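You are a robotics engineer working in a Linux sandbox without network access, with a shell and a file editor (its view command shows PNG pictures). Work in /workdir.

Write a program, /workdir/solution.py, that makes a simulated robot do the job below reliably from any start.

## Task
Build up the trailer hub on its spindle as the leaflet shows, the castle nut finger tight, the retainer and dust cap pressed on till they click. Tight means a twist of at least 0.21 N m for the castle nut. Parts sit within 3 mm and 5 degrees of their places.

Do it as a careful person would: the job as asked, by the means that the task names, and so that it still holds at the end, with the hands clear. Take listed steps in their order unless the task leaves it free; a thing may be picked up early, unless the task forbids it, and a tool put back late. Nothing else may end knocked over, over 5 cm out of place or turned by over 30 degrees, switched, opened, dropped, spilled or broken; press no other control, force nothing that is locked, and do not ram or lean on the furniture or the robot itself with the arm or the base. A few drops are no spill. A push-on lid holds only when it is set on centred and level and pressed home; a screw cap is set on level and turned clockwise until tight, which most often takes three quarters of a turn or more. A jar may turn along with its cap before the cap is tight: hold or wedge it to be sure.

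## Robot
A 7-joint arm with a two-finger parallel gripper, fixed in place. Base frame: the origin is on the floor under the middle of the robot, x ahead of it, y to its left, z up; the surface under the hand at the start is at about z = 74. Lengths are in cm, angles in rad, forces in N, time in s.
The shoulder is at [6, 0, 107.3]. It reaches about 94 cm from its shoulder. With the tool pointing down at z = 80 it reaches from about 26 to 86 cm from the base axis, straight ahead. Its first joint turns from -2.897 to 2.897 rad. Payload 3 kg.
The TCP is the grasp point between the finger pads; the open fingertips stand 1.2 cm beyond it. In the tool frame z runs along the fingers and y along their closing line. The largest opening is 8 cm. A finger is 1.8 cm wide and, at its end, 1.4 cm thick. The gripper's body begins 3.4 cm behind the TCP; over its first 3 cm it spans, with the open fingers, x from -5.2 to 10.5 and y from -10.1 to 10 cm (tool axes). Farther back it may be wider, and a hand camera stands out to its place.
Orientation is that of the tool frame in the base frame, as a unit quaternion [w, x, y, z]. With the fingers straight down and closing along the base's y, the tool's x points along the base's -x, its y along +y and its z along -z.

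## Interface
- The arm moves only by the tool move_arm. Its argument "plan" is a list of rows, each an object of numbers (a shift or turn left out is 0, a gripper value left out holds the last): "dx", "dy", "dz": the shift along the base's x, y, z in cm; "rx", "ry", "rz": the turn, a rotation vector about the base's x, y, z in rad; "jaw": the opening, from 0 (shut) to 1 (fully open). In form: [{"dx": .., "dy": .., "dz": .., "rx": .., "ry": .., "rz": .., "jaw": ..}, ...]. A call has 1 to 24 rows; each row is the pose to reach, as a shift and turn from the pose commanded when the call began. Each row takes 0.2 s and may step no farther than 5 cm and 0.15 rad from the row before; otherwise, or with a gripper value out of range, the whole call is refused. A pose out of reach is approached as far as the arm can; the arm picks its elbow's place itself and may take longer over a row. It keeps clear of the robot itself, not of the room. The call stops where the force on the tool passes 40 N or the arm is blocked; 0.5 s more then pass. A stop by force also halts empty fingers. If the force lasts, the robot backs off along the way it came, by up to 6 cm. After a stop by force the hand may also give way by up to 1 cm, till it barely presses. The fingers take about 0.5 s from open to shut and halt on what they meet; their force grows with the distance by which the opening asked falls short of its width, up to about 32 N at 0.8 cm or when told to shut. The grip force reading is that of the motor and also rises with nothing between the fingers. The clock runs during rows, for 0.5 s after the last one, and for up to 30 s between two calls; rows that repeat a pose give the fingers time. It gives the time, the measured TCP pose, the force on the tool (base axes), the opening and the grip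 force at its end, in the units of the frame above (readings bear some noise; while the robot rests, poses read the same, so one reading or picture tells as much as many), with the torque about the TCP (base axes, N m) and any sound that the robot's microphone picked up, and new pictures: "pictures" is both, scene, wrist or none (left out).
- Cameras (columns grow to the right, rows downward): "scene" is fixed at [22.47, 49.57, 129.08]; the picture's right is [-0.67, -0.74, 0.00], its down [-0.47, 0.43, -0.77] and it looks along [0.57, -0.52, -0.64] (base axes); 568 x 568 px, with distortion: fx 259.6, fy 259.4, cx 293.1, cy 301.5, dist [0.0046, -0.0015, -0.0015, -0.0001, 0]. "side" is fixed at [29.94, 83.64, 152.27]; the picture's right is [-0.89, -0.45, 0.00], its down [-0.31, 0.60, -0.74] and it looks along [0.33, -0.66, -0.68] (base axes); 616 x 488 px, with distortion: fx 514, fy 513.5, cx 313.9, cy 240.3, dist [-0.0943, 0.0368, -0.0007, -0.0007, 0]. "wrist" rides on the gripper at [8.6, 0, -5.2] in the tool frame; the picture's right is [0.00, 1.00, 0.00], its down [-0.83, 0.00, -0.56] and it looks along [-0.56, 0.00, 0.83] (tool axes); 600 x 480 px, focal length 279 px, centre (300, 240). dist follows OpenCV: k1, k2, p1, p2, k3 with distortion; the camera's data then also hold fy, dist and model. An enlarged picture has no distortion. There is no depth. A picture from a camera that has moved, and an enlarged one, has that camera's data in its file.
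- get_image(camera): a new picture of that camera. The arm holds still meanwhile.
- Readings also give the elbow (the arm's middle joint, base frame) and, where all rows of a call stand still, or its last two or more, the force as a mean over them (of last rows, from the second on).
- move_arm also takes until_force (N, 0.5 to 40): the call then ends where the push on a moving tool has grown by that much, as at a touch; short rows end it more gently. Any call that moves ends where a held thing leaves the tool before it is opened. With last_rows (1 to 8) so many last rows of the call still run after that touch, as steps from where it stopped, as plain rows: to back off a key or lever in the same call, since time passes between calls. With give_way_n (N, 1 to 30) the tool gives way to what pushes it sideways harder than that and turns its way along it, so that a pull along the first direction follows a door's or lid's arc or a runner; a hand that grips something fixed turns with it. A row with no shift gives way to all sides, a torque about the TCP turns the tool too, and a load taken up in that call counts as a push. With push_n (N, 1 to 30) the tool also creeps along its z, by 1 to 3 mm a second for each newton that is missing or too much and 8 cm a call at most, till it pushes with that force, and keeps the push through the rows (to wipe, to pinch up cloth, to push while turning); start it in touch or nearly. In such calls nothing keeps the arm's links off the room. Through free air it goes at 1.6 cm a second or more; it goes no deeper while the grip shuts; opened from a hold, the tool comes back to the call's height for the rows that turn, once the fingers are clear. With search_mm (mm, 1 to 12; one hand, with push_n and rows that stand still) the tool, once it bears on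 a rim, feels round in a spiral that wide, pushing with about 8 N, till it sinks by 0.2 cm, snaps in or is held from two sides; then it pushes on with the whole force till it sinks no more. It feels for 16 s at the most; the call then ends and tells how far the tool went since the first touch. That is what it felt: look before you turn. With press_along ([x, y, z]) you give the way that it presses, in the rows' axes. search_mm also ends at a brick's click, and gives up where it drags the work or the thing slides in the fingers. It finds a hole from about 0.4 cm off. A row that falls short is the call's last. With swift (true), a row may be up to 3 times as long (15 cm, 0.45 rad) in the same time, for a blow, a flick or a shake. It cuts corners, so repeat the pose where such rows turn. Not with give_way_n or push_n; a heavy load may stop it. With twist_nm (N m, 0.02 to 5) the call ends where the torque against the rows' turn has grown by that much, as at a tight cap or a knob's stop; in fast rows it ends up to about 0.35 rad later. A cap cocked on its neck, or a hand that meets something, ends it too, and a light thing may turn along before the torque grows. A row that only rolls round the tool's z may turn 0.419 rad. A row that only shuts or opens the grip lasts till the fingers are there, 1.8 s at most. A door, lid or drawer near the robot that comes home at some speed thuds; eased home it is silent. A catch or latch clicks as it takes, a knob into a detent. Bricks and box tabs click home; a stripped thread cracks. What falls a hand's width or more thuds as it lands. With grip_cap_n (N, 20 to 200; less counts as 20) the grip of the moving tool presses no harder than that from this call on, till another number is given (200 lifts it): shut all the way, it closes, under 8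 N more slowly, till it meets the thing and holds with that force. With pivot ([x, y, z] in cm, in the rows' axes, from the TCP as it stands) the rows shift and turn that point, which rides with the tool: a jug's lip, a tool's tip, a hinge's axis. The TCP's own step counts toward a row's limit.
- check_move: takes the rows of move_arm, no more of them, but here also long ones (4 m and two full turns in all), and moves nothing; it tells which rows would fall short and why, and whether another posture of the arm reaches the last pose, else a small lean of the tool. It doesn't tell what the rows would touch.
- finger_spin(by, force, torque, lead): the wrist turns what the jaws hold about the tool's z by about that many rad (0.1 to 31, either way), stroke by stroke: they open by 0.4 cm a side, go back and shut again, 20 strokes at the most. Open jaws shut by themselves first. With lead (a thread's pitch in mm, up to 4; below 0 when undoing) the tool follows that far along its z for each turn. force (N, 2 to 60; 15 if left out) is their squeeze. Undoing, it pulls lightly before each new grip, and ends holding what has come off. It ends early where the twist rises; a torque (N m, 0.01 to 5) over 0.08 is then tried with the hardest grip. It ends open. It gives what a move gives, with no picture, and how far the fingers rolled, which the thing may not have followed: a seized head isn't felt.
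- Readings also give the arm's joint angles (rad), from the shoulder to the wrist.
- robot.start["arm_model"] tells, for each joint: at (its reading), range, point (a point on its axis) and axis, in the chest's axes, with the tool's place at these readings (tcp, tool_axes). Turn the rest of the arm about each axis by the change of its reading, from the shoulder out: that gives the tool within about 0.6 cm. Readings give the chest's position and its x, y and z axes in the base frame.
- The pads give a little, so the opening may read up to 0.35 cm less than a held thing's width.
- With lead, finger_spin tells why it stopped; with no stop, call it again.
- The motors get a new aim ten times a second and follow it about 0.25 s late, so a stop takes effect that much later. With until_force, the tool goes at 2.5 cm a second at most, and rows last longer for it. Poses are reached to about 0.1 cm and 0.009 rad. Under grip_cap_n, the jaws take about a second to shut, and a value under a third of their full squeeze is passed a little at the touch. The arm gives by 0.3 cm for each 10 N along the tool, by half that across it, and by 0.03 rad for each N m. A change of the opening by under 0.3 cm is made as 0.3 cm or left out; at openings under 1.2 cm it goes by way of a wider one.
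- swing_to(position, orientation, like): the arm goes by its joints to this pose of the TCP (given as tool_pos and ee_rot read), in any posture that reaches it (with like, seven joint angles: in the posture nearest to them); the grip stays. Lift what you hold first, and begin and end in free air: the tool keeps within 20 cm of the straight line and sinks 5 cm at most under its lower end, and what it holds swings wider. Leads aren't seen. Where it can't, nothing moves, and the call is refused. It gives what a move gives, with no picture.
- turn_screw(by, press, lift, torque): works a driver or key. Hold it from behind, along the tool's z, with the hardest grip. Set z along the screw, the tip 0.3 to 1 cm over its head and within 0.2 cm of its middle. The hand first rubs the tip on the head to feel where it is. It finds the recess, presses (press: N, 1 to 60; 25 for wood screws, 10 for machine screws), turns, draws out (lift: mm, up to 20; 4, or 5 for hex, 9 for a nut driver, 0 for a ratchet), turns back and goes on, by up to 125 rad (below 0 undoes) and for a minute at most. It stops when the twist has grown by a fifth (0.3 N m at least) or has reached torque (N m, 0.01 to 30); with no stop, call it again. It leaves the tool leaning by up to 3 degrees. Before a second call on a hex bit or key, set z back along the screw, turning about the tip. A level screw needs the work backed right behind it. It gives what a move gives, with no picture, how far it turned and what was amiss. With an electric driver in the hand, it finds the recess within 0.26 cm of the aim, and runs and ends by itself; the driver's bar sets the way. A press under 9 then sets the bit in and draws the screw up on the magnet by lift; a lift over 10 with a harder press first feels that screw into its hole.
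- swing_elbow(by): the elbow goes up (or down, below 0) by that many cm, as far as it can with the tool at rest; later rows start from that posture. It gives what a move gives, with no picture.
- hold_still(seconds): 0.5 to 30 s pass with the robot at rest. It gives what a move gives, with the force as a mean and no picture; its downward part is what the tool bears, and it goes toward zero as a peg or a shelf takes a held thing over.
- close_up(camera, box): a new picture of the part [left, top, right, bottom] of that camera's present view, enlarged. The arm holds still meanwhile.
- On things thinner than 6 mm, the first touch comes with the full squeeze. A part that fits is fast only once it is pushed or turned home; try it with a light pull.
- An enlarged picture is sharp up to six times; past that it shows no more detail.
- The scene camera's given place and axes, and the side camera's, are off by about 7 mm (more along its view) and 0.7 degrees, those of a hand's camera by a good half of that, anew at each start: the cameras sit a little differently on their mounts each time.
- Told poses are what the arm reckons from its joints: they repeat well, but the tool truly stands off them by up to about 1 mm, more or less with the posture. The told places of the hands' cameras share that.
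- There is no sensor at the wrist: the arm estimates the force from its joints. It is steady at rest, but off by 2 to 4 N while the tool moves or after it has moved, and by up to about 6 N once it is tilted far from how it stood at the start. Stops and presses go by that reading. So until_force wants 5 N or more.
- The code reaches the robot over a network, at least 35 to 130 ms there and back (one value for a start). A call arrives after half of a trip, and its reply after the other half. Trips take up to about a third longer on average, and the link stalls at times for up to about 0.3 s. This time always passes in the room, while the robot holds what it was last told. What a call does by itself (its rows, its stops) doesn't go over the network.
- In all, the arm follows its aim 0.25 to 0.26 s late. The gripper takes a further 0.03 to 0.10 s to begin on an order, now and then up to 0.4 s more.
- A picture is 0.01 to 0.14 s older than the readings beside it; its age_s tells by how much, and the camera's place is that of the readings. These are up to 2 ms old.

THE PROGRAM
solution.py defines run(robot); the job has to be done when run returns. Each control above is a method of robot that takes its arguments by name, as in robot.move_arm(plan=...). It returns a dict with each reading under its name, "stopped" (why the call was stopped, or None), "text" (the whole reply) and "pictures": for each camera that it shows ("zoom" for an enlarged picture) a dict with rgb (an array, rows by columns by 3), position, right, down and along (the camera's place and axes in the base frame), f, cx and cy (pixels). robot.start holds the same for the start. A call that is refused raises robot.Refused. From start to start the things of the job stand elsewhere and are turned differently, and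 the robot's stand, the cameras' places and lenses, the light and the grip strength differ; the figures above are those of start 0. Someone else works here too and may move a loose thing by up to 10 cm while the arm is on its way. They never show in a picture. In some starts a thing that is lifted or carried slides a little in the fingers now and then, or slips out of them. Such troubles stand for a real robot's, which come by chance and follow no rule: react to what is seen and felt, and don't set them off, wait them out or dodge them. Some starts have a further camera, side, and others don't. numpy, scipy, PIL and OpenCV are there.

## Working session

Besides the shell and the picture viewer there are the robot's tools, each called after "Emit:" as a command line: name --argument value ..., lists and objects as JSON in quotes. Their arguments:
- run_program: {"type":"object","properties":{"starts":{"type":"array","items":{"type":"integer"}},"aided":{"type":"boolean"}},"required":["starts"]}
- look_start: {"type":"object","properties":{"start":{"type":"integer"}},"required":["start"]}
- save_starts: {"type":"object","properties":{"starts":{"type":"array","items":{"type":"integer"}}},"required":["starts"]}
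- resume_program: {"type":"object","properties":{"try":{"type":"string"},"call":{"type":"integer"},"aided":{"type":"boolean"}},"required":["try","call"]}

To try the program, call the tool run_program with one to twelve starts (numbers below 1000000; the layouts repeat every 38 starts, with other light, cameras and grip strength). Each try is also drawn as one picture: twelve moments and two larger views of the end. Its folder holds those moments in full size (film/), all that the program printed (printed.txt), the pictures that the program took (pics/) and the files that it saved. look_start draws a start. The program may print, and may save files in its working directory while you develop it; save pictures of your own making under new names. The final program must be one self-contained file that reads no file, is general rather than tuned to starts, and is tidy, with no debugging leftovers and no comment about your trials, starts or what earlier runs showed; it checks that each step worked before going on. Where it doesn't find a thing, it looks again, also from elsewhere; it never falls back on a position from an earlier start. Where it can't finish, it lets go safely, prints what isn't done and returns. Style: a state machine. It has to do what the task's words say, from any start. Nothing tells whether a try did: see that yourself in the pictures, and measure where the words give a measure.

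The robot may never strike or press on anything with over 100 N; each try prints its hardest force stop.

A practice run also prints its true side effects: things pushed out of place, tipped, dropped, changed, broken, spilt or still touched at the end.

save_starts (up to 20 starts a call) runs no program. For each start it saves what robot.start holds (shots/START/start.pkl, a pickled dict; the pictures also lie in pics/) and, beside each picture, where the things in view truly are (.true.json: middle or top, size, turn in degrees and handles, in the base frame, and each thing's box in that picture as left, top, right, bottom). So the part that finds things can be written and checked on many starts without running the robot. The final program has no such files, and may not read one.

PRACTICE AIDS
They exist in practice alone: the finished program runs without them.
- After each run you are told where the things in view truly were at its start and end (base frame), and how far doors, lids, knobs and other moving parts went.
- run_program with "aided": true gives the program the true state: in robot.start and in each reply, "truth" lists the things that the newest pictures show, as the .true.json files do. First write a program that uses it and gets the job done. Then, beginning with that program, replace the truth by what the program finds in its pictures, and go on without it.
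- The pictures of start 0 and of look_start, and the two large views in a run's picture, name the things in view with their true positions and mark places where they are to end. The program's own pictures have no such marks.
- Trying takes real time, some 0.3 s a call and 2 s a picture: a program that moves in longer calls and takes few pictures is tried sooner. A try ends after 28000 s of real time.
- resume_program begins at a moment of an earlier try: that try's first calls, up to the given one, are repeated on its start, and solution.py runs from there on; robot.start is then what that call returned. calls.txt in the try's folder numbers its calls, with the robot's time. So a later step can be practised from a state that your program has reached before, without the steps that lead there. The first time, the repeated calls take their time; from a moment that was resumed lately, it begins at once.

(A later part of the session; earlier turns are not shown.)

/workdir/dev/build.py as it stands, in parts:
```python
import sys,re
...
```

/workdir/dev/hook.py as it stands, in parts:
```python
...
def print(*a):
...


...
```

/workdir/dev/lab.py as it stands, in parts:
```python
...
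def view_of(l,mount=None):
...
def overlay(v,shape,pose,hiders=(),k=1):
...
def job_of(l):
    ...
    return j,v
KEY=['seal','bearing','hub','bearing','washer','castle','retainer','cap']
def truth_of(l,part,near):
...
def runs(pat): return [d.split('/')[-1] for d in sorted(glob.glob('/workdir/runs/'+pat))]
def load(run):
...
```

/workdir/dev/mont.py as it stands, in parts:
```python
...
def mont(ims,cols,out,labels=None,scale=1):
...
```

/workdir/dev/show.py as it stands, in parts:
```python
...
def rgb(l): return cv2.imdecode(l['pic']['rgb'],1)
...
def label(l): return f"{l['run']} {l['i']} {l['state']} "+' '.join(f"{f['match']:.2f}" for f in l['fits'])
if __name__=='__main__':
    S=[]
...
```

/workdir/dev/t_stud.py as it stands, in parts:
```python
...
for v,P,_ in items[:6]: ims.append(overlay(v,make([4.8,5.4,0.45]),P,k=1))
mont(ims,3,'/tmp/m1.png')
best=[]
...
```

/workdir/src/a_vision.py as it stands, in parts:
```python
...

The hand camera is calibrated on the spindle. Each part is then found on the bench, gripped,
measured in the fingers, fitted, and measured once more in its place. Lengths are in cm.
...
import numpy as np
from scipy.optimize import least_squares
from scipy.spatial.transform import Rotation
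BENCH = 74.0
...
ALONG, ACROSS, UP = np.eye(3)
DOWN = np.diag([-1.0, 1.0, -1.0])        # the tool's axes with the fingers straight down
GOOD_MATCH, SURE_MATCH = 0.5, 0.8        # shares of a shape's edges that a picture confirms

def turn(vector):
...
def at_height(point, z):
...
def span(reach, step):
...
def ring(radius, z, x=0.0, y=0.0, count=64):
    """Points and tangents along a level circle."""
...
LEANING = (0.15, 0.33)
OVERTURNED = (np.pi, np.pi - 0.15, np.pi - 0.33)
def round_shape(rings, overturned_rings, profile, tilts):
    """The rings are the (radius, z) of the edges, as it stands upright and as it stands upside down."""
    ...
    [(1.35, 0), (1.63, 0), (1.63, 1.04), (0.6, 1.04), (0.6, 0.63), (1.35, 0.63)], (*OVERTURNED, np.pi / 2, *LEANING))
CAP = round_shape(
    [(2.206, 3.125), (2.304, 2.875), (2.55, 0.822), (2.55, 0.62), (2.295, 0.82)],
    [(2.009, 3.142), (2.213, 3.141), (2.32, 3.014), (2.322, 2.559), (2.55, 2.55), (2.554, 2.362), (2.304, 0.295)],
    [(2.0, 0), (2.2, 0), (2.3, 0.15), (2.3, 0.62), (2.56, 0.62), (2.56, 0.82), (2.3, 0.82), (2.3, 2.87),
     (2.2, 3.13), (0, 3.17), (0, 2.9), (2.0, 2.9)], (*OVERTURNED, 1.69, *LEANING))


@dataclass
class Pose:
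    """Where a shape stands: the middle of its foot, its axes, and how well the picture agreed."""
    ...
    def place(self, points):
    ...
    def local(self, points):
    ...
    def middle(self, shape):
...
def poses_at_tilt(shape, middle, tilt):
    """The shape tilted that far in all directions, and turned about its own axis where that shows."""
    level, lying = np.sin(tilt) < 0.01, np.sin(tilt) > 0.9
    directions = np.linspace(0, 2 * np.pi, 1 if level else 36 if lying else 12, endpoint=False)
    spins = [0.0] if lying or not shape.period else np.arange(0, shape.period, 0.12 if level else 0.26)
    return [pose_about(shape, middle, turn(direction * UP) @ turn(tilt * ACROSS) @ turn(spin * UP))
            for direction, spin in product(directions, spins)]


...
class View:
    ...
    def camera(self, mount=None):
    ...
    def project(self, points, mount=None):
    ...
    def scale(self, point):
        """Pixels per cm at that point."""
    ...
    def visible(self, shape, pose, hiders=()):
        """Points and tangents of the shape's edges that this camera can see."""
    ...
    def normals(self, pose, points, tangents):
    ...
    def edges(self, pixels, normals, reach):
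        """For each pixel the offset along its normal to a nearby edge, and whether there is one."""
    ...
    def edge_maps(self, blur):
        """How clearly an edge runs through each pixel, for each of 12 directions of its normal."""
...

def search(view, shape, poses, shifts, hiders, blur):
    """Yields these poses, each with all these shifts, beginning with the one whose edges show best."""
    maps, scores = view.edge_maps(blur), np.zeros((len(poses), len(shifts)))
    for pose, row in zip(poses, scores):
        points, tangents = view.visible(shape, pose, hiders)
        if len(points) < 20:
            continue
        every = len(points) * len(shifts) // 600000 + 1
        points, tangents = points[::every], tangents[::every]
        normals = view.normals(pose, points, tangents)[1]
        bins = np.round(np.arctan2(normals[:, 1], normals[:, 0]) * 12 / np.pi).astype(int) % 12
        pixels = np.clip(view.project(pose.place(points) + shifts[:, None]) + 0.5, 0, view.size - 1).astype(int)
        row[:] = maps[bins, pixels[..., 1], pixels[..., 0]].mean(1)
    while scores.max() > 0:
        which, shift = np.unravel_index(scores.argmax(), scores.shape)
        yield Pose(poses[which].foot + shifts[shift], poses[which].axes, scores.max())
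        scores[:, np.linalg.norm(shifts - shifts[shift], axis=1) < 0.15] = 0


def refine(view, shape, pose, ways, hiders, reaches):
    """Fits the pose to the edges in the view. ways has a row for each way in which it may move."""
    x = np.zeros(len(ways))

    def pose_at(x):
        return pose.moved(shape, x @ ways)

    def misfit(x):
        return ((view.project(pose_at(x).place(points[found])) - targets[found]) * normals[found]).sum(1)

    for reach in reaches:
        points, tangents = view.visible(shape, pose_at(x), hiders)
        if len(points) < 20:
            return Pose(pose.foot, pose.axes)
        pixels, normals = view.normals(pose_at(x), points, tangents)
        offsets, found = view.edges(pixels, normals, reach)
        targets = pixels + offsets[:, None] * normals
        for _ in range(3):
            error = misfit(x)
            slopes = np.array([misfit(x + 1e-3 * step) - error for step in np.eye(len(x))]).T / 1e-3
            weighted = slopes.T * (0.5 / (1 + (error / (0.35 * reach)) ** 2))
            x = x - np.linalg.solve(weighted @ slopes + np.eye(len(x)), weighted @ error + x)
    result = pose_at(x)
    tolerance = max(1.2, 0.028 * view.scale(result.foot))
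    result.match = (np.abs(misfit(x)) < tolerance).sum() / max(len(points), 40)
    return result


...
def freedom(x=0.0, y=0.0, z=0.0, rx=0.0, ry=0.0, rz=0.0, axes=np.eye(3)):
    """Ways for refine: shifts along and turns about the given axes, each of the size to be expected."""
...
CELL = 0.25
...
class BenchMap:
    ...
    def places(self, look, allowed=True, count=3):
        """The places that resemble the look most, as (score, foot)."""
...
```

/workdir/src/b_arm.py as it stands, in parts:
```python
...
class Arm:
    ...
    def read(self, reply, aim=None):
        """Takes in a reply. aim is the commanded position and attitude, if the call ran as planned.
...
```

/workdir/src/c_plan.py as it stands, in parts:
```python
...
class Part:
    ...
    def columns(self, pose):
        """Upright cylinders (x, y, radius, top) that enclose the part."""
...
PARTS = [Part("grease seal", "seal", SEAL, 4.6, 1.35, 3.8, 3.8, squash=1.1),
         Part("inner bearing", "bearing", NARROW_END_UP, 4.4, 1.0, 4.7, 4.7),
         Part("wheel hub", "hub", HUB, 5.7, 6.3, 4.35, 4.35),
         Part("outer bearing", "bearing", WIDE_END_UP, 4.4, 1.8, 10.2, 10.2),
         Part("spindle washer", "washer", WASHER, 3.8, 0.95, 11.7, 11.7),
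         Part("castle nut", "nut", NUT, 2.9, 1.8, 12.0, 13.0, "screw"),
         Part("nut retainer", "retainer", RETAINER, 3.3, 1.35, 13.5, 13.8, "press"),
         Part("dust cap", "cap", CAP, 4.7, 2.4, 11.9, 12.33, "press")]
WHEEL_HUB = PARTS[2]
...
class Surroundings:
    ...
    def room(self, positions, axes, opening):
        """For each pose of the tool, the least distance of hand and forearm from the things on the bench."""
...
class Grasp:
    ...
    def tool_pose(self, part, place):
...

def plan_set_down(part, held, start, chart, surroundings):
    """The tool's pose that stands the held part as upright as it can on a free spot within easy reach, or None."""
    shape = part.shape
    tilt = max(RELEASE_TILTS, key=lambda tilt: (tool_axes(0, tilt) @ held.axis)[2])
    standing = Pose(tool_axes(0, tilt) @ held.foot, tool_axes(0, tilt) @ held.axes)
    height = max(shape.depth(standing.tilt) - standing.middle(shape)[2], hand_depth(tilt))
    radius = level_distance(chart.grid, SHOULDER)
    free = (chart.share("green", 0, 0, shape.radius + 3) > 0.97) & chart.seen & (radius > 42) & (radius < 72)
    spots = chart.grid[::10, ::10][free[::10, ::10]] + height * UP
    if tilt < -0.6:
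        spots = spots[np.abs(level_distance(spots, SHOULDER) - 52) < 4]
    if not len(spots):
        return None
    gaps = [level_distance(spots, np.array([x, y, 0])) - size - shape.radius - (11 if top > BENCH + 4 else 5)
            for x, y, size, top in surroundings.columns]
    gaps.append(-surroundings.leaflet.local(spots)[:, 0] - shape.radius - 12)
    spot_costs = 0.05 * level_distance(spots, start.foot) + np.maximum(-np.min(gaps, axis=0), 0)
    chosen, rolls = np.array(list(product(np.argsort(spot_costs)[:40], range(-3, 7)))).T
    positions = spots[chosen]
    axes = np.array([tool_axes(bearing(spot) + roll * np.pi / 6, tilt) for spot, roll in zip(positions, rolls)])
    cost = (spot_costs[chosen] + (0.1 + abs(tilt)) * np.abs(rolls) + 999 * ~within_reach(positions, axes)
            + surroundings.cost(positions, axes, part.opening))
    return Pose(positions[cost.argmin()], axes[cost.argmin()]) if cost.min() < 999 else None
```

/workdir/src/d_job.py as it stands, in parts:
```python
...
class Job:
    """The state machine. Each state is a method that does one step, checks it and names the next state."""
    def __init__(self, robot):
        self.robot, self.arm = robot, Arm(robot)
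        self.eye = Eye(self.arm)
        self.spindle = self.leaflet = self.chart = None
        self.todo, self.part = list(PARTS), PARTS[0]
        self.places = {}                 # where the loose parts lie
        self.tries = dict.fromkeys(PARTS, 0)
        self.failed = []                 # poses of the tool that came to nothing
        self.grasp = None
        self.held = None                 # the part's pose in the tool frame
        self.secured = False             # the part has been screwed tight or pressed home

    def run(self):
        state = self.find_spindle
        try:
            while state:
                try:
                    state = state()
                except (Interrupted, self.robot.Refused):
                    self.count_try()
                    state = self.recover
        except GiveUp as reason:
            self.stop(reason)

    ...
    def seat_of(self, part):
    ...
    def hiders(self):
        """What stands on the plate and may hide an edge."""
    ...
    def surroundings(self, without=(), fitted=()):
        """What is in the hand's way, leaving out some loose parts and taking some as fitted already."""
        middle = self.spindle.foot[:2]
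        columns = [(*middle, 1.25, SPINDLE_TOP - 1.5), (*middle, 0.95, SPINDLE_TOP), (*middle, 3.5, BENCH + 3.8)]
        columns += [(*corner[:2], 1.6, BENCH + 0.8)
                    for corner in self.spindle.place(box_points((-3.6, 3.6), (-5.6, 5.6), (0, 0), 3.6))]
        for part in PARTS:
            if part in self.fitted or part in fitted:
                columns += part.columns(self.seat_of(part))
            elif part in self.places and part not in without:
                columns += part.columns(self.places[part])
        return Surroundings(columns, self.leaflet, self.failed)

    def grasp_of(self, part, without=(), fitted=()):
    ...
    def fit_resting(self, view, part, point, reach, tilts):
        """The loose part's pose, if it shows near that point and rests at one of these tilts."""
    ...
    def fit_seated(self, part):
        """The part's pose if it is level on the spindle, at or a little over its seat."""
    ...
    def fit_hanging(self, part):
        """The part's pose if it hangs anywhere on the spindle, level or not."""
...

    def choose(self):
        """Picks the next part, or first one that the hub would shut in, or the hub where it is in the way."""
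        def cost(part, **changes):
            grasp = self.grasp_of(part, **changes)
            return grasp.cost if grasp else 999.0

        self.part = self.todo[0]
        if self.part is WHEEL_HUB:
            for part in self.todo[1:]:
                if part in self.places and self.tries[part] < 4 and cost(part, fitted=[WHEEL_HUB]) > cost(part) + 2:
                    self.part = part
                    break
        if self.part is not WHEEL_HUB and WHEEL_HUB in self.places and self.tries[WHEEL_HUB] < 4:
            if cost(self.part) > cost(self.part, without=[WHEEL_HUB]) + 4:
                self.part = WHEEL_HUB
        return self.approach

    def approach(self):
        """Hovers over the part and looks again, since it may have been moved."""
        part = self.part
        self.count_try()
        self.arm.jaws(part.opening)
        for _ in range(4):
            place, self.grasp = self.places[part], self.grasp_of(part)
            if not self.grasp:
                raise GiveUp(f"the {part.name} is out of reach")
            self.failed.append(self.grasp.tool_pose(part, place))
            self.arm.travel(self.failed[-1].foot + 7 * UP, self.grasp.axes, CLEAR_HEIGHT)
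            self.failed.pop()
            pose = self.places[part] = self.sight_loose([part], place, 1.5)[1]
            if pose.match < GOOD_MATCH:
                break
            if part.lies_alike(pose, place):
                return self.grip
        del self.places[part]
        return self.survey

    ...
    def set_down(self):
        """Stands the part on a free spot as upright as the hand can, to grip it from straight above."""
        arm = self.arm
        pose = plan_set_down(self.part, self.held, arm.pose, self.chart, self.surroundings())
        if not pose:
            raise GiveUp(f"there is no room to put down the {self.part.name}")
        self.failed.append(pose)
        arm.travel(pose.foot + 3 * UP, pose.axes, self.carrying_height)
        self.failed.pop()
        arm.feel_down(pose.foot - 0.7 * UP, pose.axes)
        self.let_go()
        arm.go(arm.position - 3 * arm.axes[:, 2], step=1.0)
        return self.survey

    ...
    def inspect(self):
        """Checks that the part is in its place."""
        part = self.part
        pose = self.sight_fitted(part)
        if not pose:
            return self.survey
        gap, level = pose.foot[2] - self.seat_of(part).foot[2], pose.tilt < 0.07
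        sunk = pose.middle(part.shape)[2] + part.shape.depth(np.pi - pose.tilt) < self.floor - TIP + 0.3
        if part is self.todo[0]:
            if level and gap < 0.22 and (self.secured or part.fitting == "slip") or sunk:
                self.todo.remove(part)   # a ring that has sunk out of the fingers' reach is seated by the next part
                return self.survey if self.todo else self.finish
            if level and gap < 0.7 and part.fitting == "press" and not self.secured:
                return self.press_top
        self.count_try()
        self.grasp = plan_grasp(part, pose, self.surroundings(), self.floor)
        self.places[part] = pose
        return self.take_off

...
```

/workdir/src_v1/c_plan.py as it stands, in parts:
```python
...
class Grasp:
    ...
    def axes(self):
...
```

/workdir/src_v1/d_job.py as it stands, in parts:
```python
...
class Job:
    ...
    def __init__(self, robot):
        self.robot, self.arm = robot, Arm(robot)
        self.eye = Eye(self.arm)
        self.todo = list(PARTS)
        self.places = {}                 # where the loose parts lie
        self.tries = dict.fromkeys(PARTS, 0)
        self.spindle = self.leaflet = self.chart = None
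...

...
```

```bash
cd /workdir && cat > dev/t.py <<'E'
from lab import *
R={}
for r in runs('041*'):
    for l in load(r):
        st=(l['state'] or ' ').split()[0] if l['state'] else ''
        if st not in('survey','approach','grip') or not l['fits']: continue
        f=max(l['fits'],key=lambda f:f['match'])
        if f['match']<0.5 or f['axes'][2,2]<0.999: continue
        sh=getattr(prog,f['shape']); v=view_of(l)
        q=refine(v,sh,Pose(f['foot'],f['axes']),freedom(.3,.3,.5,rz=0.05*bool(sh.period)),(),(6,4,3,2,2))
        base=75.6 if f['foot'][2]>75.2 else 74
        R.setdefault(f['shape'],{}).setdefault(st,[]).append((q.foot[2]-base,q.match,f['match'],v.camera()[0][2]-q.foot[2]))
for k,d in R.items():
    print(k,' | '.join(f"{st} dz {np.median(np.array(x)[:,0]):.2f}±{np.std(np.array(x)[:,0]):.2f} m {np.median(np.array(x)[:,2]):.2f}->{np.median(np.array(x)[:,1]):.2f} h {np.median(np.array(x)[:,3]):.0f}" for st,x in d.items()))
E
python dev/t.py
```

```text
SEAL survey dz 0.13±0.03 m 0.84->0.84 h 41 | approach dz -0.02±0.02 m 0.87->0.88 h 13 | grip dz -0.04±0.01 m 0.95->0.95 h 8
RETAINER survey dz 0.17±0.07 m 0.83->0.83 h 41 | approach dz -0.01±0.02 m 0.86->0.86 h 13 | grip dz -0.06±0.02 m 0.95->0.95 h 8
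WASHER survey dz 0.13±0.05 m 0.89->0.88 h 39 | approach dz -0.03±0.03 m 0.86->0.85 h 13 | grip dz -0.04±0.02 m 0.96->0.96 h 7
HUB survey dz 0.01±0.03 m 0.83->0.82 h 41 | approach dz -0.01±0.02 m 0.90->0.89 h 18 | grip dz -0.02±0.02 m 0.95->0.95 h 13
NUT survey dz -0.11±0.11 m 0.90->0.89 h 41 | approach dz -0.04±0.04 m 0.91->0.91 h 14 | grip dz -0.06±0.03 m 0.94->0.94 h 8
CAP survey dz 0.67±0.06 m 0.64->0.86 h 40 | approach dz 0.17±0.01 m 0.67->0.85 h 14 | grip dz 0.05±0.01 m 0.91->0.91 h 9
WIDE_END_UP survey dz 0.09±0.05 m 0.89->0.89 h 41 | approach dz -0.03±0.02 m 0.92->0.93 h 14 | grip dz -0.05±0.02 m 0.91->0.91 h 8
NARROW_END_UP survey dz 0.16±0.02 m 0.89->0.91 h 41 | approach dz -0.01±0.03 m 0.91->0.90 h 13 | grip dz -0.04±0.02 m 0.96->0.96 h 7
```

```bash
cd /workdir && python - <<'E'
p='/workdir/src/a_vision.py'; s=open(p).read()
a=s.index('CAP = round_shape('); b=s.index('@dataclass\nclass Pose')
s=s[:a]+'''CAP = round_shape(
    [(2.239, 3.14), (2.588, 0.804), (2.33, 0.802)],
    [(2.009, 3.142), (2.213, 3.141), (2.32, 3.014), (2.322, 2.559), (2.55, 2.55), (2.554, 2.362), (2.304, 0.295)],
    [(2.0, 0), (2.2, 0), (2.33, 0.15), (2.33, 0.6), (2.59, 0.6), (2.59, 0.8), (2.33, 0.8), (2.33, 2.88),
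     (2.24, 3.14), (0, 3.18), (0, 2.9), (2.0, 2.9)], (*OVERTURNED, 1.69, *LEANING))


'''+s[b:]
s=s.replace("np.arange(0, shape.period, 0.12 if level else 0.26)","np.arange(0, shape.period, spin_step)")
s=s.replace("""    spins = [0.0] if lying""","""    spin_step = min(0.12, 0.35 / shape.radius) if level else 0.4
    spins = [0.0] if lying""")
open(p,'w').write(s)
E
python dev/build.py; cat > dev/t.py <<'E'
from lab import *
cap=PARTS[7]
for r in runs('041*'):
    for l in load(r):
        f=[f for f in l['fits'] if f['shape']=='CAP' and f['match']>0.5]
        if f and l['state'].startswith('inspect'):
            j,v=job_of(l); q=j.fit_seated(cap); print(q.foot-j.spindle.foot,round(q.match,2),end='; ')
print()
L=load('039_start0')
for l in L[33:45]:
    j,v=job_of(l); t=truth_of(l,cap,np.array([58,-8,75])); c=np.array(t['centre']) if t else c
    u=j.fit_resting(v,cap,c+[.3,.3,0],1.2,[0.0]); t0=time.time(); q=j.fit_resting(v,cap,c+[.3,.3,0],1.7,CAP.tilts); dt=time.time()-t0
    q2=refine(v,CAP,q,freedom(.3,.3,.5,.02,.02,.02),(),(6,4,3,2,2))
    print(l['i'],'up',round(u.match,2),'fallen',round(q.match,2),q.middle(CAP)-c,round(np.degrees(q.tilt)),t and t['tilt'],'free',round(q2.match,2),q2.middle(CAP)-c,'h',round(v.camera()[0][2]-74),round(dt,1))
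E
python dev/t.py
```

```text
built 1471
[-0.03 -0.03 11.79] 0.96; [-0.01 -0.01 11.77] 0.94; [ 0.04 -0.01 11.74] 0.94; [-0.01 -0.04 11.77] 0.94; [-0.03 -0.01 11.75] 0.92; 
33 up 0.35 fallen 0.87 [-0.28  0.09  0.59] 97 97 free 0.87 [-0.32  0.1   0.67] h 41 2.2
34 up 0.31 fallen 0.9 [-0.18  0.06  0.12] 97 97 free 0.9 [-0.18  0.06  0.12] h 13 2.2
35 up 0.21 fallen 0.93 [-0.05 -0.1   0.12] 97 97 free 0.93 [-0.05 -0.11  0.13] h 13 2.5
36 up 0.27 fallen 0.9 [-0.02  0.2   0.08] 97 97 free 0.9 [-0.02  0.2   0.08] h 12 2.4
37 up 0.32 fallen 0.92 [ 0.06  0.01 -0.03] 97 97 free 0.92 [ 0.06  0.01 -0.03] h 13 2.1
38 up 0.32 fallen 0.95 [-0.15  0.05  0.01] 97 97 free 0.95 [-0.15  0.05  0.01] h 8 2.1
39 up 0.47 fallen 0.85 [-0.26  0.11  0.77] 180 180 free 0.84 [-0.28  0.11  0.81] h 40 2.3
40 up 0.35 fallen 0.57 [-0.21  0.06  0.26] 173 180 free 0.57 [-0.21  0.06  0.26] h 13 2.3
41 up 0.39 fallen 0.58 [ 0.01 -0.16  0.29] 175 180 free 0.57 [ 0.01 -0.15  0.28] h 13 2.5
42 up 0.38 fallen 0.51 [0.05 0.26 0.21] 173 180 free 0.53 [0.05 0.27 0.22] h 13 2.5
43 up 0.39 fallen 0.58 [ 0.06  0.03 -0.02] 180 180 free 0.66 [ 0.14 -0.05  0.09] h 13 2.4
44 up 0.36 fallen 0.93 [-0.1   0.07  0.14] 180 180 free 0.95 [-0.11  0.07  0.16] h 8 2.3
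```

```bash
cd /workdir && cat > dev/t.py <<'E'
from lab import *
U=np.array([(2.009, 3.142), (2.213, 3.141), (2.32, 3.014), (2.322, 2.559), (2.55, 2.55), (2.554, 2.362), (2.304, 0.295)])*1.017-[0,0.03]
cap=PARTS[7]; L=load('039_start0'); H=CAP.height
CAP.below=[np.vstack(c) for c in zip(*[ring(r,H-z) for r,z in U])]
ims=[]
for l in L[39:45]:
    j,v=job_of(l); t=truth_of(l,cap,np.array([58,-8,75])); c=np.array(t['centre']) if t else c
    q=j.fit_resting(v,cap,c,0.5,[np.pi]); q=refine(v,CAP,q,freedom(.3,.3,.5),(),(6,4,3,2,2))
    pts,tg=v.visible(CAP,q); px,n=v.normals(q,pts,tg); o,ok=v.edges(px,n,2); ok&=np.abs(o)<1.3
    print(l['i'],round(q.match,2),q.middle(CAP)-c,[f"{ok[m].sum()}/{m.sum()} {o[m&ok].mean():.1f}" for m in [(np.abs(np.hypot(pts[:,0],pts[:,1])-r)<1e-4)&(np.abs(pts[:,2]-H+z)<1e-4) for r,z in U]])
    ims.append(v.rgb[::-1,::-1].copy())
mont(ims,3,'/tmp/m1.png',['']*6,scale=0.7)
E
python dev/t.py 2>/dev/null
```

```text
39 0.83 [0.03 0.07 0.16] ['64/64 0.2', '64/64 -0.0', '46/64 0.0', '30/39 -0.0', '61/64 -0.0', '15/39 -0.1', '28/29 -0.1']
40 0.93 [0.01 0.05 0.07] ['64/64 0.1', '62/64 -0.0', '57/64 0.2', '30/32 -0.1', '42/46 -0.1', '18/32 0.0', '30/30 0.2']
41 0.92 [0.06 0.02 0.1 ] ['64/64 0.1', '63/64 -0.0', '55/64 0.1', '22/32 -0.0', '42/46 -0.2', '19/32 0.0', '29/30 0.3']
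42 0.9 [0.04 0.11 0.07] ['63/64 0.1', '64/64 -0.0', '57/64 0.1', '25/33 -0.0', '41/46 -0.0', '10/33 -0.1', '26/30 0.3']
43 0.91 [0.08 0.   0.09] ['64/64 -0.0', '63/64 0.1', '51/64 0.0', '25/32 -0.1', '42/46 -0.1', '19/32 -0.1', '27/30 0.3']
44 0.91 [0.02 0.06 0.05] ['64/64 0.1', '63/64 0.0', '40/62 -0.1', '30/32 0.0', '36/38 -0.1', '22/30 0.1', '26/31 0.1']
```

View /tmp/m1.png

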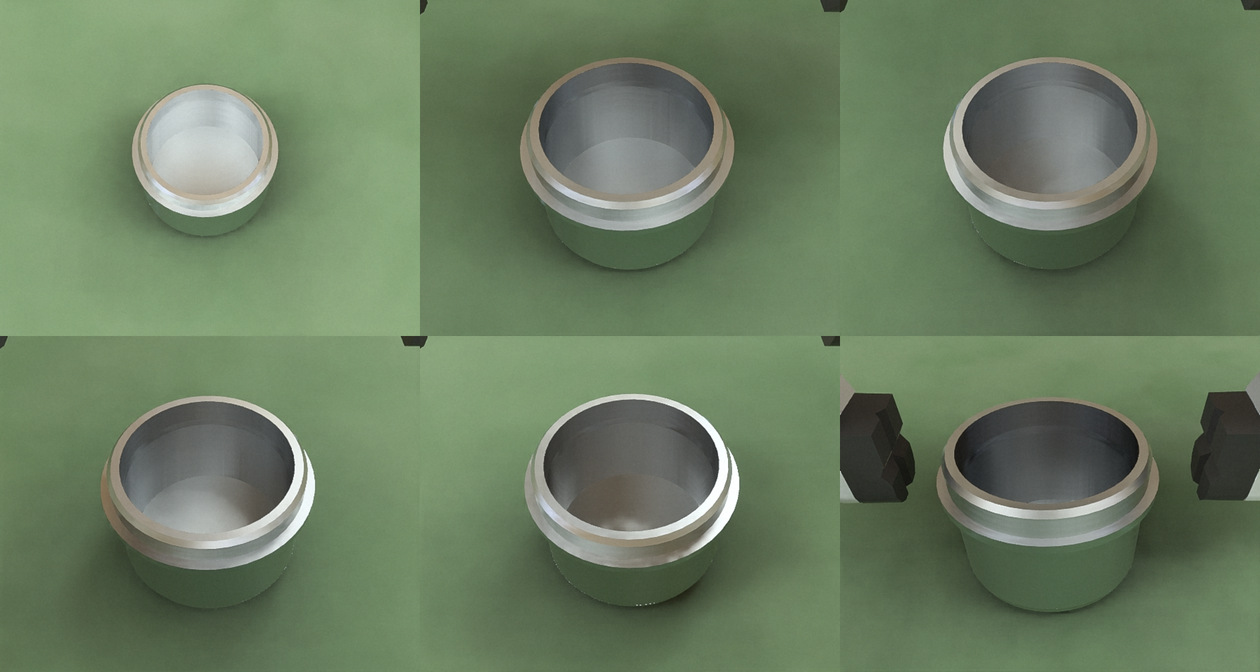

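```bash
cd /workdir && python - <<'E'
import numpy as np
U=np.array([(2.009, 3.142), (2.213, 3.141), (2.32, 3.014), (2.322, 2.559), (2.55, 2.55), (2.304, 0.295)])*1.016+[0,0.015]
p='/workdir/src/a_vision.py'; s=open(p).read()
s=s.replace("[(2.009, 3.142), (2.213, 3.141), (2.32, 3.014), (2.322, 2.559), (2.55, 2.55), (2.554, 2.362), (2.304, 0.295)]",str([(round(float(a),3),round(float(b),3)) for a,b in U]))
s=s.replace("(2.24, 3.14), (0, 3.18)","(2.24, 3.14), (0, 3.2)")
open(p,'w').write(s)
p='/workdir/src/c_plan.py'; s=open(p).read()
s=s.replace("2.4, 11.9, 12.33","2.4, 11.77, 12.22")
s=s.replace('''def plan_set_down(part, held, start, chart, surroundings):
    """The tool's pose that stands the held part as upright as it can on a free spot within easy reach, or None."""''','''def plan_set_down(part, held, start, chart, surroundings):
    """The tool's pose that stands the held part as upright as it can on a free spot within easy reach, or None."""''')
open(p,'w').write(s)
p='/workdir/src/d_job.py'; s=open(p).read()
a=s.index('    def choose(self):'); b=s.index('    def approach(self):')
s=s[:a]+'''    def choose(self):
        """Picks the next part. Before it come a part that the hub would shut in, and one that is in the way."""
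        def cost(part, **changes):
            grasp = self.grasp_of(part, **changes)
            return grasp.cost if grasp else 999.0

        movable = [part for part in self.todo if part in self.places and self.tries[part] < 4]
        self.wanted = self.todo[0]
        if self.wanted is WHEEL_HUB:
            self.wanted = next((part for part in movable if part is not WHEEL_HUB and
                                cost(part, without=movable, fitted=[WHEEL_HUB]) > cost(part, without=movable) + 2), WHEEL_HUB)
        self.part, free = self.wanted, self.grasp_of(self.wanted, without=movable)
        if free and cost(self.wanted) > free.cost + 4:
            hand = free.tool_pose(self.wanted, self.places[self.wanted])
            self.part = min((part for part in movable if part is not self.wanted), key=lambda part: Surroundings(
                part.columns(self.places[part]), self.leaflet, []).room(hand.foot[None], hand.axes[None], self.wanted.opening))
        return self.approach

'''+s[b:]
s=s.replace("""        self.todo, self.part = list(PARTS), PARTS[0]
""","""        self.todo = list(PARTS)
        self.wanted = self.part = PARTS[0]     # the part that is due, and the one that is dealt with now
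""")
s=s.replace("""        pose = plan_set_down(self.part, self.held, arm.pose, self.chart, self.surroundings())
""","""        surroundings = self.surroundings()
        if self.wanted in self.places:
            surroundings.columns.append((*self.places[self.wanted].foot[:2], 11.0, BENCH - 5))   # keeps the way to it free
        pose = plan_set_down(self.part, self.held, arm.pose, self.chart, surroundings)
""")
open(p,'w').write(s)
E
python dev/build.py; cat > dev/t_plan.py <<'E'
from lab import *
import types as _t
m=_t.ModuleType('a_vision'); m.Pose=Pose; sys.modules['a_vision']=m
LAY=pickle.load(open('/workdir/dev/layouts.pkl','rb'))
names=['seal','inner','hub','outer','washer','nut','retainer','cap']
EDGE={0:23.5,1:22,2:22,3:23,4:18,5:22.5,6:20,7:20,8:19,9:22.5,10:17.5,11:23,12:20.5,13:21.5,14:23,15:20,16:24,17:21,18:21.5,19:22}
class Chart:
    def __init__(c):
        side=span(55.0,CELL); c.grid=np.stack(np.broadcast_arrays(55+side[:,None],15+side,BENCH),-1); c.seen=np.abs(c.grid[...,1]-15)<45
    def share(c,*a): return np.ones(c.grid.shape[:2])
def play(s,S,edge,P):
    j=Job.__new__(Job); j.spindle=S; j.leaflet=Pose(S.place(edge*ALONG),S.axes); j.places=P; j.todo=list(PARTS); j.tries=dict.fromkeys(PARTS,0); j.failed=[]
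    o=[]; worst=0
    while j.todo and len(o)<14:
        j.choose(); p=j.part; j.tries[p]+=1; g=j.grasp_of(p); n=names[PARTS.index(p)]
        if not g: o.append(n+' NONE'); worst=99; break
        h=g.tool_pose(p,P[p]); room=j.surroundings((p,)).room(h.foot[None],h.axes[None],p.opening)[0]; place=P.pop(p); worst=max(worst,-room)
        txt=f"{n}(t{np.arcsin(-g.axes[2,0]):.2f} r{room:.1f})"
        if p is j.todo[0] and g.direct:
            j.todo.remove(p)
            if room<1: o.append(txt)
            continue
        held=Pose(h.local(place.foot),h.axes.T@place.axes); sur=j.surroundings()
        if j.wanted in P: sur.columns.append((*P[j.wanted].foot[:2],11.0,BENCH-5))
        d=plan_set_down(p,held,h,Chart(),sur); P[p]=Pose(at_height(d.place(held.foot),BENCH),turn(Pose(0,d.axes@held.axes).yaw*UP)); o.append(txt+'>'+('' if p is j.wanted else '*'))
    return o,worst
if __name__=='__main__':
  for s,l in LAY.items():
    S=l['spindle']; S.foot[2]=74; t0=time.time()
    try: P={p:Pose(np.array(l['parts'][n][0]),turn((l['parts'][n][1]+(np.pi/2 if n=='washer' else 0))*UP)) for p,n in zip(PARTS,names)}
    except KeyError: continue
    print(s,' '.join(play(s,S,EDGE[s],P)[0]),round(time.time()-t0,1))
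E
python dev/t_plan.py
```

```text
built 1476
0 nut(t0.12 r2.1)> cap(t-0.12 r1.9)> 4.5
1  4.8
2 nut(t0.22 r1.7)> hub(t0.33 r4.4)> 5.6
3 cap(t-0.00 r2.2)>* nut(t0.58 r0.5)> 5.3
4 seal(t-0.55 r2.4)> nut(t-0.00 r3.0)> 5.1
5 hub(t-0.00 r5.6)>* inner(t0.33 r2.9)> 4.9
6 retainer(t-0.00 r1.6)> 5.2
7 hub(t0.12 r9.7)> 5.0
8 nut(t-0.00 r2.0)> 4.4
9  3.7
10 inner(t-0.44 r2.2)> 5.3
11 inner(t0.22 r3.2)> retainer(t-0.00 r1.5)> hub(t0.22 r5.1)> 10.3
12 nut(t-0.00 r2.3)> retainer(t-0.00 r2.0)> hub(t0.42 r7.1)> 11.3
13 nut(t-0.00 r2.0)> 7.2
14 hub(t-0.00 r6.4)>* nut(t-0.00 r2.9)> retainer(t-0.00 r2.6)> 9.9
15 nut(t-0.00 r1.3)> nut(t-0.00 r3.6)> nut(t-0.00 r3.6)> nut(t-0.00 r3.6)> retainer(t-0.00 r1.9)> nut(t-0.44 r2.2)> 14.9
16 retainer(t-0.00 r2.5)> hub(t0.33 r7.9)> 6.5
17 inner(t-0.78 r1.6)> 5.8
18 nut(t-0.00 r3.1)> nut(t-0.00 r2.9)> 7.5
19 nut(t-0.00 r1.8)> cap(t-0.00 r1.9)> 11.3
```

```bash
cd /workdir && python - <<'E'
p='/workdir/src/d_job.py'; s=open(p).read()
s=s.replace("""                columns += part.columns(self.seat_of(part))
            elif part in self.places""","""                columns += part.columns(self.seat_of(part))
            if part in self.places""")
s=s.replace("""        surroundings = self.surroundings()
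        if self.wanted""","""        surroundings = self.surroundings(fitted=[WHEEL_HUB])
        if self.wanted""")
s=s.replace("""                self.todo.remove(part)   # a ring""","""                self.places.pop(part, None)
                self.todo.remove(part)   # a ring""")
s=s.replace('"""What is in the hand\'s way, leaving out some loose parts and taking some as fitted already."""','"""What is in the hand\'s way, without some loose parts, and with some more parts on the spindle."""')
open(p,'w').write(s)
p='/workdir/dev/t_plan.py'; s=open(p).read()
s=s.replace("sur=j.surroundings()","sur=j.surroundings(fitted=[WHEEL_HUB])")
open(p,'w').write(s)
E
python dev/build.py; python dev/t_plan.py
```

```text
built 1477
0 nut(t0.12 r2.1)> cap(t-0.12 r1.9)> 4.4
1  3.9
2 nut(t0.22 r1.7)> hub(t0.33 r4.4)> 7.2
3 cap(t-0.00 r2.2)>* nut(t0.58 r0.5)> 8.0
4 seal(t-0.55 r2.4)> nut(t-0.00 r3.0)> 8.0
5 hub(t-0.00 r5.6)>* inner(t0.33 r2.9)> 6.5
6 retainer(t-0.00 r1.6)> 8.6
7 hub(t0.12 r9.7)> 8.0
8 nut(t-0.00 r2.0)> 6.9
9  6.0
10 inner(t-0.44 r2.2)> 4.4
11 inner(t0.22 r3.2)> retainer(t-0.00 r1.5)> hub(t0.22 r5.1)> 7.0
12 nut(t-0.00 r2.3)> retainer(t-0.00 r2.0)> hub(t0.42 r7.1)> 7.6
13 nut(t-0.00 r2.0)> 6.6
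14 hub(t-0.00 r6.4)>* nut(t-0.00 r2.9)> retainer(t-0.00 r2.6)> 7.3
15 nut(t-0.00 r1.3)> retainer(t-0.00 r1.9)> 6.7
16 retainer(t-0.00 r2.5)> hub(t0.33 r7.9)> 9.2
17 inner(t-0.78 r1.6)> 4.1
18 nut(t-0.00 r3.1)> 6.2
19 nut(t-0.00 r1.8)> cap(t-0.00 r1.9)> 7.3
```

```bash
cd /workdir && cat > dev/t.py <<'E'
from lab import *
for r in sys.argv[1:]:
    L=load(r)
    for l in L:
        if l['state'] and l['state'].startswith('inspect') and l['fits'] and l['fits'][0]['match']>0.8 and l['part']<7:
            j,v=job_of(l); p=j.part; t0=time.time(); a=j.fit_seated(p); t1=time.time()
            h0=j.fit_hanging(p) if p is not WHEEL_HUB else a
            j.todo.remove(p); q=j.todo[0]; t2=time.time()
            s=j.fit_seated(q); h=j.fit_hanging(q)
            print(r,p.name,f'{a.match:.2f} {t1-t0:.1f}s hang {h0.match:.2f} d{np.linalg.norm(h0.foot-a.foot):.2f}','| absent',q.name,f'{s.match:.2f} z{s.foot[2]-74-q.seat:.2f} hang {h.match:.2f}',h.foot-j.seat_of(q).foot,round(np.degrees(h.tilt)),f'{time.time()-t2:.0f}s',flush=True)
E
(python dev/t.py 041_start8 > /tmp/a.txt &  python dev/t.py 041_start14 > /tmp/b.txt; wait); cat /tmp/a.txt /tmp/b.txt
```

```text
041_start8 grease seal 0.87 0.2s hang 0.87 d0.05 | absent inner bearing 0.52 z-0.17 hang 0.51 [-0.68 -0.04  0.97] 22 6s
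041_start8 inner bearing 0.94 0.2s hang 0.97 d0.18 | absent wheel hub 0.28 z1.36 hang 0.30 [ 0.35 -0.46  3.97] 24 7s
041_start8 wheel hub 0.87 0.8s hang 0.87 d0.00 | absent outer bearing 0.50 z-0.37 hang 0.55 [ 0.03 -0.06  0.78] 14 4s
041_start8 wheel hub 0.81 0.9s hang 0.81 d0.00 | absent outer bearing 0.55 z1.03 hang 0.57 [-0.22  0.18  0.69] 25 5s
041_start8 outer bearing 0.96 0.2s hang 0.96 d0.01 | absent spindle washer 0.43 z0.34 hang 0.64 [-0.18  0.44 -0.09] 23 3s
041_start8 spindle washer 0.98 0.2s hang 0.81 d0.40 | absent castle nut 0.42 z-0.28 hang 0.43 [-0.35 -0.9   0.19] 36 7s
041_start8 castle nut 0.94 0.3s hang 0.94 d0.01 | absent nut retainer 0.43 z-0.17 hang 0.43 [-0.54  0.12  0.16] 33 4s
041_start8 nut retainer 0.92 0.3s hang 0.93 d0.05 | absent dust cap 0.35 z-0.00 hang 0.45 [-0.21  0.11  0.09] 1 3s
041_start14 grease seal 0.95 0.2s hang 0.93 d0.03 | absent inner bearing 0.53 z-0.32 hang 0.54 [-0.54 -0.15  0.7 ] 23 8s
041_start14 inner bearing 0.98 0.2s hang 0.98 d0.18 | absent wheel hub 0.22 z1.88 hang 0.37 [ 0.27 -1.72  2.47] 22 6s
041_start14 wheel hub 0.91 1.1s hang 0.91 d0.00 | absent outer bearing 0.47 z0.37 hang 0.48 [-0.74  0.05  1.54] 13 5s
041_start14 outer bearing 0.97 0.2s hang 0.97 d0.01 | absent spindle washer 0.45 z0.35 hang 0.76 [-0.28  0.35 -0.12] 15 3s
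041_start14 spindle washer 0.96 0.2s hang 0.96 d0.02 | absent castle nut 0.38 z-0.19 hang 0.43 [-0.2  -0.49  0.58] 35 6s
041_start14 castle nut 0.94 0.5s hang 0.94 d0.00 | absent nut retainer 0.41 z0.50 hang 0.47 [-0.4  -0.33  0.17] 34 3s
041_start14 nut retainer 0.91 0.2s hang 0.93 d0.10 | absent dust cap 0.39 z0.27 hang 0.41 [ 0.17 -0.04  0.33] 23 2s
```

```bash
cd /workdir && cat > dev/t_sets.py <<'E'
from lab import *
out=[]
def add(l,shape,pose,label,fitted): out.append((l['run'],l['i'],[k for k,v in vars(prog).items() if v is shape][0],pose.foot,pose.axes,pose.match,label,fitted))
for r in sys.argv[2:]:
    for l in load(r):
        st=(l['state'] or '-').split()[0]
        if not l['fits'] or st in('find_spindle','calibrate'): continue
        f=max(l['fits'],key=lambda f:f['match']); sh=getattr(prog,f['shape'])
        if f['match']<0.55: continue
        j,v=job_of(l); p=[p for p in PARTS if p.shape is sh][0]; pose=Pose(f['foot'],f['axes']); n=len(j.fitted)
        if st in('survey','approach','grip'):
            pose=j.fit_resting(v,p,pose.middle(sh),0.3,[0.0]) if pose.tilt<0.01 else refine(v,sh,pose,freedom(.3,.3,.2,.05,.05,.05),j.hiders(),(4,3,2,2))
            add(l,sh,pose,'T '+st,n)
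            if st!='grip' and l['i']%3==0:
                for q in PARTS:
                    if q.look!=p.look and q is not WHEEL_HUB and (l['i']//3+PARTS.index(q))%3==0:
                        add(l,q.shape,j.fit_resting(v,q,pose.middle(sh),1.2,[0.0,*q.shape.tilts]),'F loose '+p.look,n)
        elif st=='inspect':
            add(l,sh,j.fit_seated(p),'T inspect',n)
            if p in j.todo and len(j.todo)>1:
                j.todo.remove(p); q=j.todo[0]; add(l,q.shape,j.fit_seated(q),'F seated',n+1); add(l,q.shape,j.fit_hanging(q),'F hang',n+1)
        elif st in('carry','put_on') and sh is not CAP: pose.match=f['match']; add(l,sh,pose,'T held',n)
pickle.dump(out,open(sys.argv[1],'wb'))
E
time (python dev/t_sets.py /tmp/s1.pkl 041_start8 041_start10 041_start19 &  python dev/t_sets.py /tmp/s2.pkl 041_start14 041_start15 041_start3; wait)
cat > dev/t.py <<'E'
from lab import *
S=pickle.load(open('/tmp/s1.pkl','rb'))+pickle.load(open('/tmp/s2.pkl','rb'))
cache={}; R={}
for r,i,name,foot,axes,match,label,n in S:
    if r not in cache: cache={r:load(r)}
    l=cache[r][i]; j,v=job_of(l); j.todo=PARTS[n:]; sh=getattr(prog,name); pose=Pose(foot,axes)
    pts,tg=v.visible(sh,pose,j.hiders())
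    if len(pts)<20: continue
    px,nm=v.normals(pose,pts,tg); o,ok=v.edges(px,nm,2); tol=max(1.2,0.028*v.scale(foot)); N=max(len(pts),40)
    a=ok&(np.abs(o)<tol); b=ok&(np.abs(o)<0.6*tol)
    run=a&np.roll(a,1)&np.roll(a,-1); run=run|np.roll(run,1)|np.roll(run,-1)
    t=nm[:,::-1]*[1,-1]; o1,k1=v.edges(px+4*t,nm,2); o2,k2=v.edges(px-4*t,nm,2); c=a&k1&k2&(np.abs(o1-o2)<0.8)
    bins=np.round(np.arctan2(nm[:,1],nm[:,0])*12/np.pi).astype(int)%12; q=np.clip(px+o[:,None]*nm+0.5,0,v.size-1).astype(int); e=v.edge_maps(1.0)[bins,q[:,1],q[:,0]]
    R.setdefault(label if label[0]=='T' else label[:7],[]).append((a.sum()/N,b.sum()/N,run.sum()/N,c.sum()/N,(a&(e>0.05)).sum()/N,(a&(e>0.12)).sum()/N,name+' '+label[7:]))
for k,x in sorted(R.items()):
    X=np.array([y[:-1] for y in x]); s=np.sort(X,0); s=s if k[0]=='T' else s[::-1]
    print(k,len(x),'worst',s[0],'3rd',s[2],'med',np.median(X,0),[x[i][-1] for i in np.argsort(X[:,0]*(1 if k[0]=='T' else -1))[:4]])
E
python dev/t.py
```

```text
F hang 45 worst [0.74 0.53 0.66 0.43 0.62 0.59] 3rd [0.63 0.46 0.56 0.38 0.52 0.51] med [0.45 0.35 0.32 0.2  0.36 0.34] ['WASHER ', 'WASHER ', 'WIDE_END_UP ', 'WASHER ']
F loose 101 worst [0.74 0.72 0.73 0.67 0.7  0.69] 3rd [0.73 0.7  0.7  0.64 0.7  0.67] med [0.4  0.28 0.3  0.17 0.3  0.29] ['WIDE_END_UP  washer', 'RETAINER  washer', 'NARROW_END_UP  washer', 'SEAL  washer']
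F seate 46 worst [0.56 0.41 0.46 0.32 0.43 0.42] 3rd [0.55 0.37 0.44 0.3  0.4  0.39] med [0.42 0.31 0.29 0.17 0.3  0.28] ['WIDE_END_UP d', 'WIDE_END_UP d', 'WIDE_END_UP d', 'NARROW_END_UP d']
T approach 78 worst [0.8  0.65 0.77 0.6  0.72 0.71] 3rd [0.82 0.7  0.8  0.63 0.74 0.71] med [0.9  0.84 0.88 0.8  0.86 0.85] ['HUB ach', 'RETAINER ach', 'RETAINER ach', 'SEAL ach']
T grip 66 worst [0.89 0.71 0.88 0.68 0.77 0.77] 3rd [0.91 0.82 0.9  0.71 0.81 0.8 ] med [0.95 0.91 0.94 0.86 0.91 0.89] ['HUB ', 'RETAINER ', 'WIDE_END_UP ', 'WIDE_END_UP ']
T held 49 worst [0.87 0.82 0.87 0.69 0.74 0.71] 3rd [0.91 0.83 0.88 0.76 0.8  0.79] med [0.94 0.89 0.93 0.82 0.87 0.87] ['NARROW_END_UP ', 'NARROW_END_UP ', 'NARROW_END_UP ', 'NARROW_END_UP ']
T inspect 51 worst [0.81 0.62 0.79 0.68 0.77 0.77] 3rd [0.82 0.7  0.81 0.72 0.79 0.78] med [0.94 0.89 0.94 0.81 0.89 0.88] ['HUB ct', 'HUB ct', 'HUB ct', 'HUB ct']
T survey 75 worst [0.64 0.6  0.63 0.54 0.55 0.54] 3rd [0.75 0.61 0.74 0.56 0.69 0.68] med [0.89 0.79 0.87 0.75 0.8  0.8 ] ['HUB y', 'RETAINER y', 'RETAINER y', 'SEAL y']
real	4m40.840s
user	8m13.869s
sys	0m5.407s
```

```bash
cd /workdir && cat > dev/t.py <<'E'
from lab import *
S=pickle.load(open('/tmp/s1.pkl','rb'))+pickle.load(open('/tmp/s2.pkl','rb'))
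F=sorted([s for s in S if s[6].startswith('F loose')],key=lambda s:-s[5])[:7]+sorted([s for s in S if s[6].startswith('T surv')],key=lambda s:s[5])[:1]
ims=[];lab=[]
for r,i,name,foot,axes,match,label,n in F:
    l=load(r)[i]; j,v=job_of(l); ims.append(overlay(v,getattr(prog,name),Pose(foot,axes),j.hiders()).copy()); lab.append(f'{r} {i} {name} {match:.2f} z{foot[2]:.1f}')
mont(ims,4,'/tmp/m1.png',lab,scale=0.6)
E
python dev/t.py
```

```text
(no output)
```

View /tmp/m1.png

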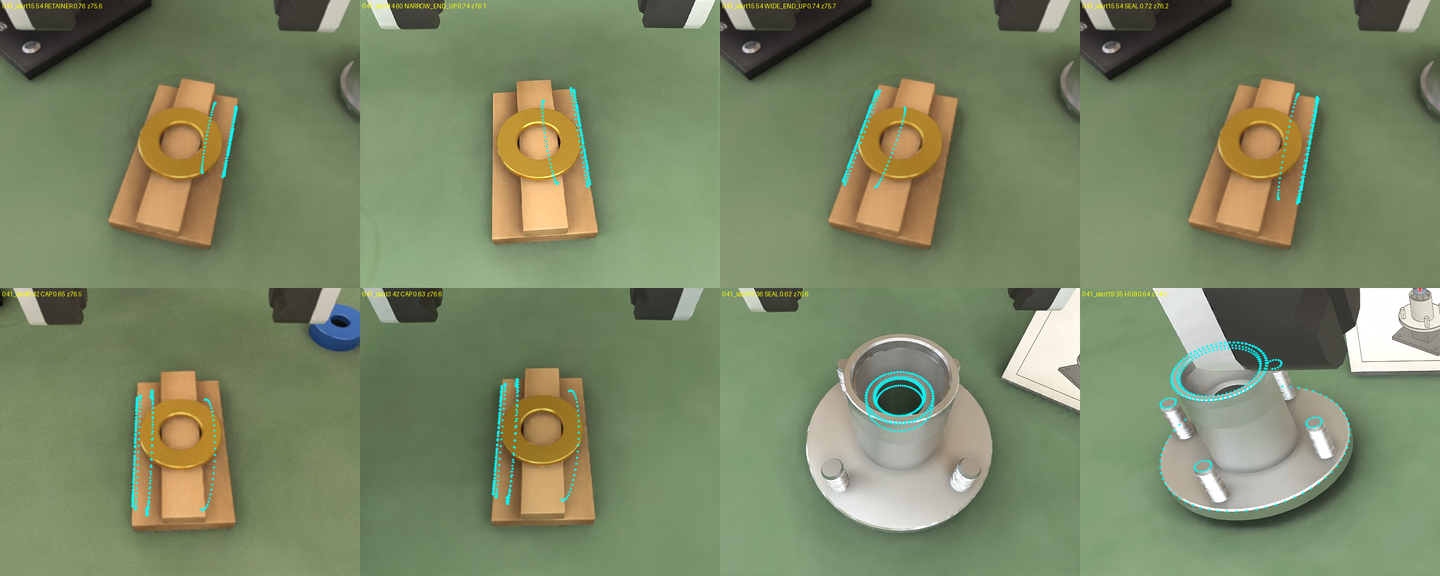

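```bash
cd /workdir && python - <<'E'
p='/workdir/src/a_vision.py'; s=open(p).read()
s=s.replace("from scipy.optimize import","from scipy.ndimage import binary_opening\nfrom scipy.optimize import")
s=s.replace('''def search(view,''','''def shares(pixels):
    """Each point's share in a shape's outline; points that fall together in the picture count as one."""
    crowd = (np.abs(pixels[:, None] - pixels).max(-1) < 3).sum(1)
    return 1 / crowd / max((1 / crowd).sum(), 30)


def search(view,''')
s=s.replace('''        normals = view.normals(pose, points, tangents)[1]
''','''        pixels, normals = view.normals(pose, points, tangents)
''')
s=s.replace('''        pixels = np.clip(view.project(pose.place(points) + shifts[:, None]) + 0.5, 0, view.size - 1).astype(int)
        row[:] = maps[bins, pixels[..., 1], pixels[..., 0]].mean(1)
''','''        shifted = np.clip(view.project(pose.place(points) + shifts[:, None]) + 0.5, 0, view.size - 1).astype(int)
        row[:] = maps[bins, shifted[..., 1], shifted[..., 0]] @ shares(pixels)
''')
s=s.replace('''    tolerance = max(1.2, 0.028 * view.scale(result.foot))
    result.match = (np.abs(misfit(x)) < tolerance).sum() / max(len(points), 40)
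''','''    found[found] = np.abs(misfit(x)) < max(1.2, 0.028 * view.scale(result.foot))
    result.match = shares(pixels) @ binary_opening(found, np.ones(3))
''')
s=s.replace("GOOD_MATCH, SURE_MATCH = 0.5, 0.8  ","GOOD_MATCH, SURE_MATCH = 0.55, 0.75")
open(p,'w').write(s)
E
python dev/build.py; (python dev/t_sets.py /tmp/s1.pkl 041_start8 041_start10 041_start19 &  python dev/t_sets.py /tmp/s2.pkl 041_start14 041_start15 041_start3; wait)
cat > dev/t_stat.py <<'E'
from lab import *
S=pickle.load(open('/tmp/s1.pkl','rb'))+pickle.load(open('/tmp/s2.pkl','rb')); R={}
for r,i,name,foot,axes,match,label,n in S: R.setdefault(label if label[0]=='T' else label[:7],[]).append((round(match,2),name[:6]+label[7:]*(label[0]=='F')))
for k,x in sorted(R.items()):
    x=sorted(x,reverse=k[0]=='F'); print(k,len(x),' '.join(f'{a}:{b}' for a,b in x[:7]),'med',x[len(x)//2][0])
E
python dev/t_stat.py
```

```text
built 1484
F hang 46 0.71:WASHER 0.55:WIDE_E 0.53:WASHER 0.52:WASHER 0.52:WASHER 0.51:WASHER 0.5:NARROW med 0.32
F loose 101 0.58:SEAL hub 0.57:NARROW cap 0.55:RETAIN washer 0.53:SEAL washer 0.51:RETAIN washer 0.51:RETAIN hub 0.5:RETAIN hub med 0.31
F seate 46 0.49:WIDE_Ed 0.47:WIDE_Ed 0.44:NARROWd 0.41:WIDE_Ed 0.41:NARROWd 0.41:NARROWd 0.41:NARROWd med 0.31
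T approach 78 0.77:HUB 0.82:SEAL 0.82:WASHER 0.83:HUB 0.83:RETAIN 0.85:NUT 0.85:NUT med 0.9
T grip 66 0.88:RETAIN 0.89:HUB 0.9:RETAIN 0.91:NUT 0.91:NUT 0.91:NUT 0.91:RETAIN med 0.95
T held 49 0.88:NARROW 0.89:NARROW 0.91:NARROW 0.91:NARROW 0.91:NARROW 0.91:WIDE_E 0.92:HUB med 0.94
T inspect 51 0.79:HUB 0.81:HUB 0.83:HUB 0.84:HUB 0.85:HUB 0.86:HUB 0.86:SEAL med 0.94
T survey 75 0.65:HUB 0.75:RETAIN 0.77:RETAIN 0.78:SEAL 0.78:SEAL 0.79:SEAL 0.79:WIDE_E med 0.89
```

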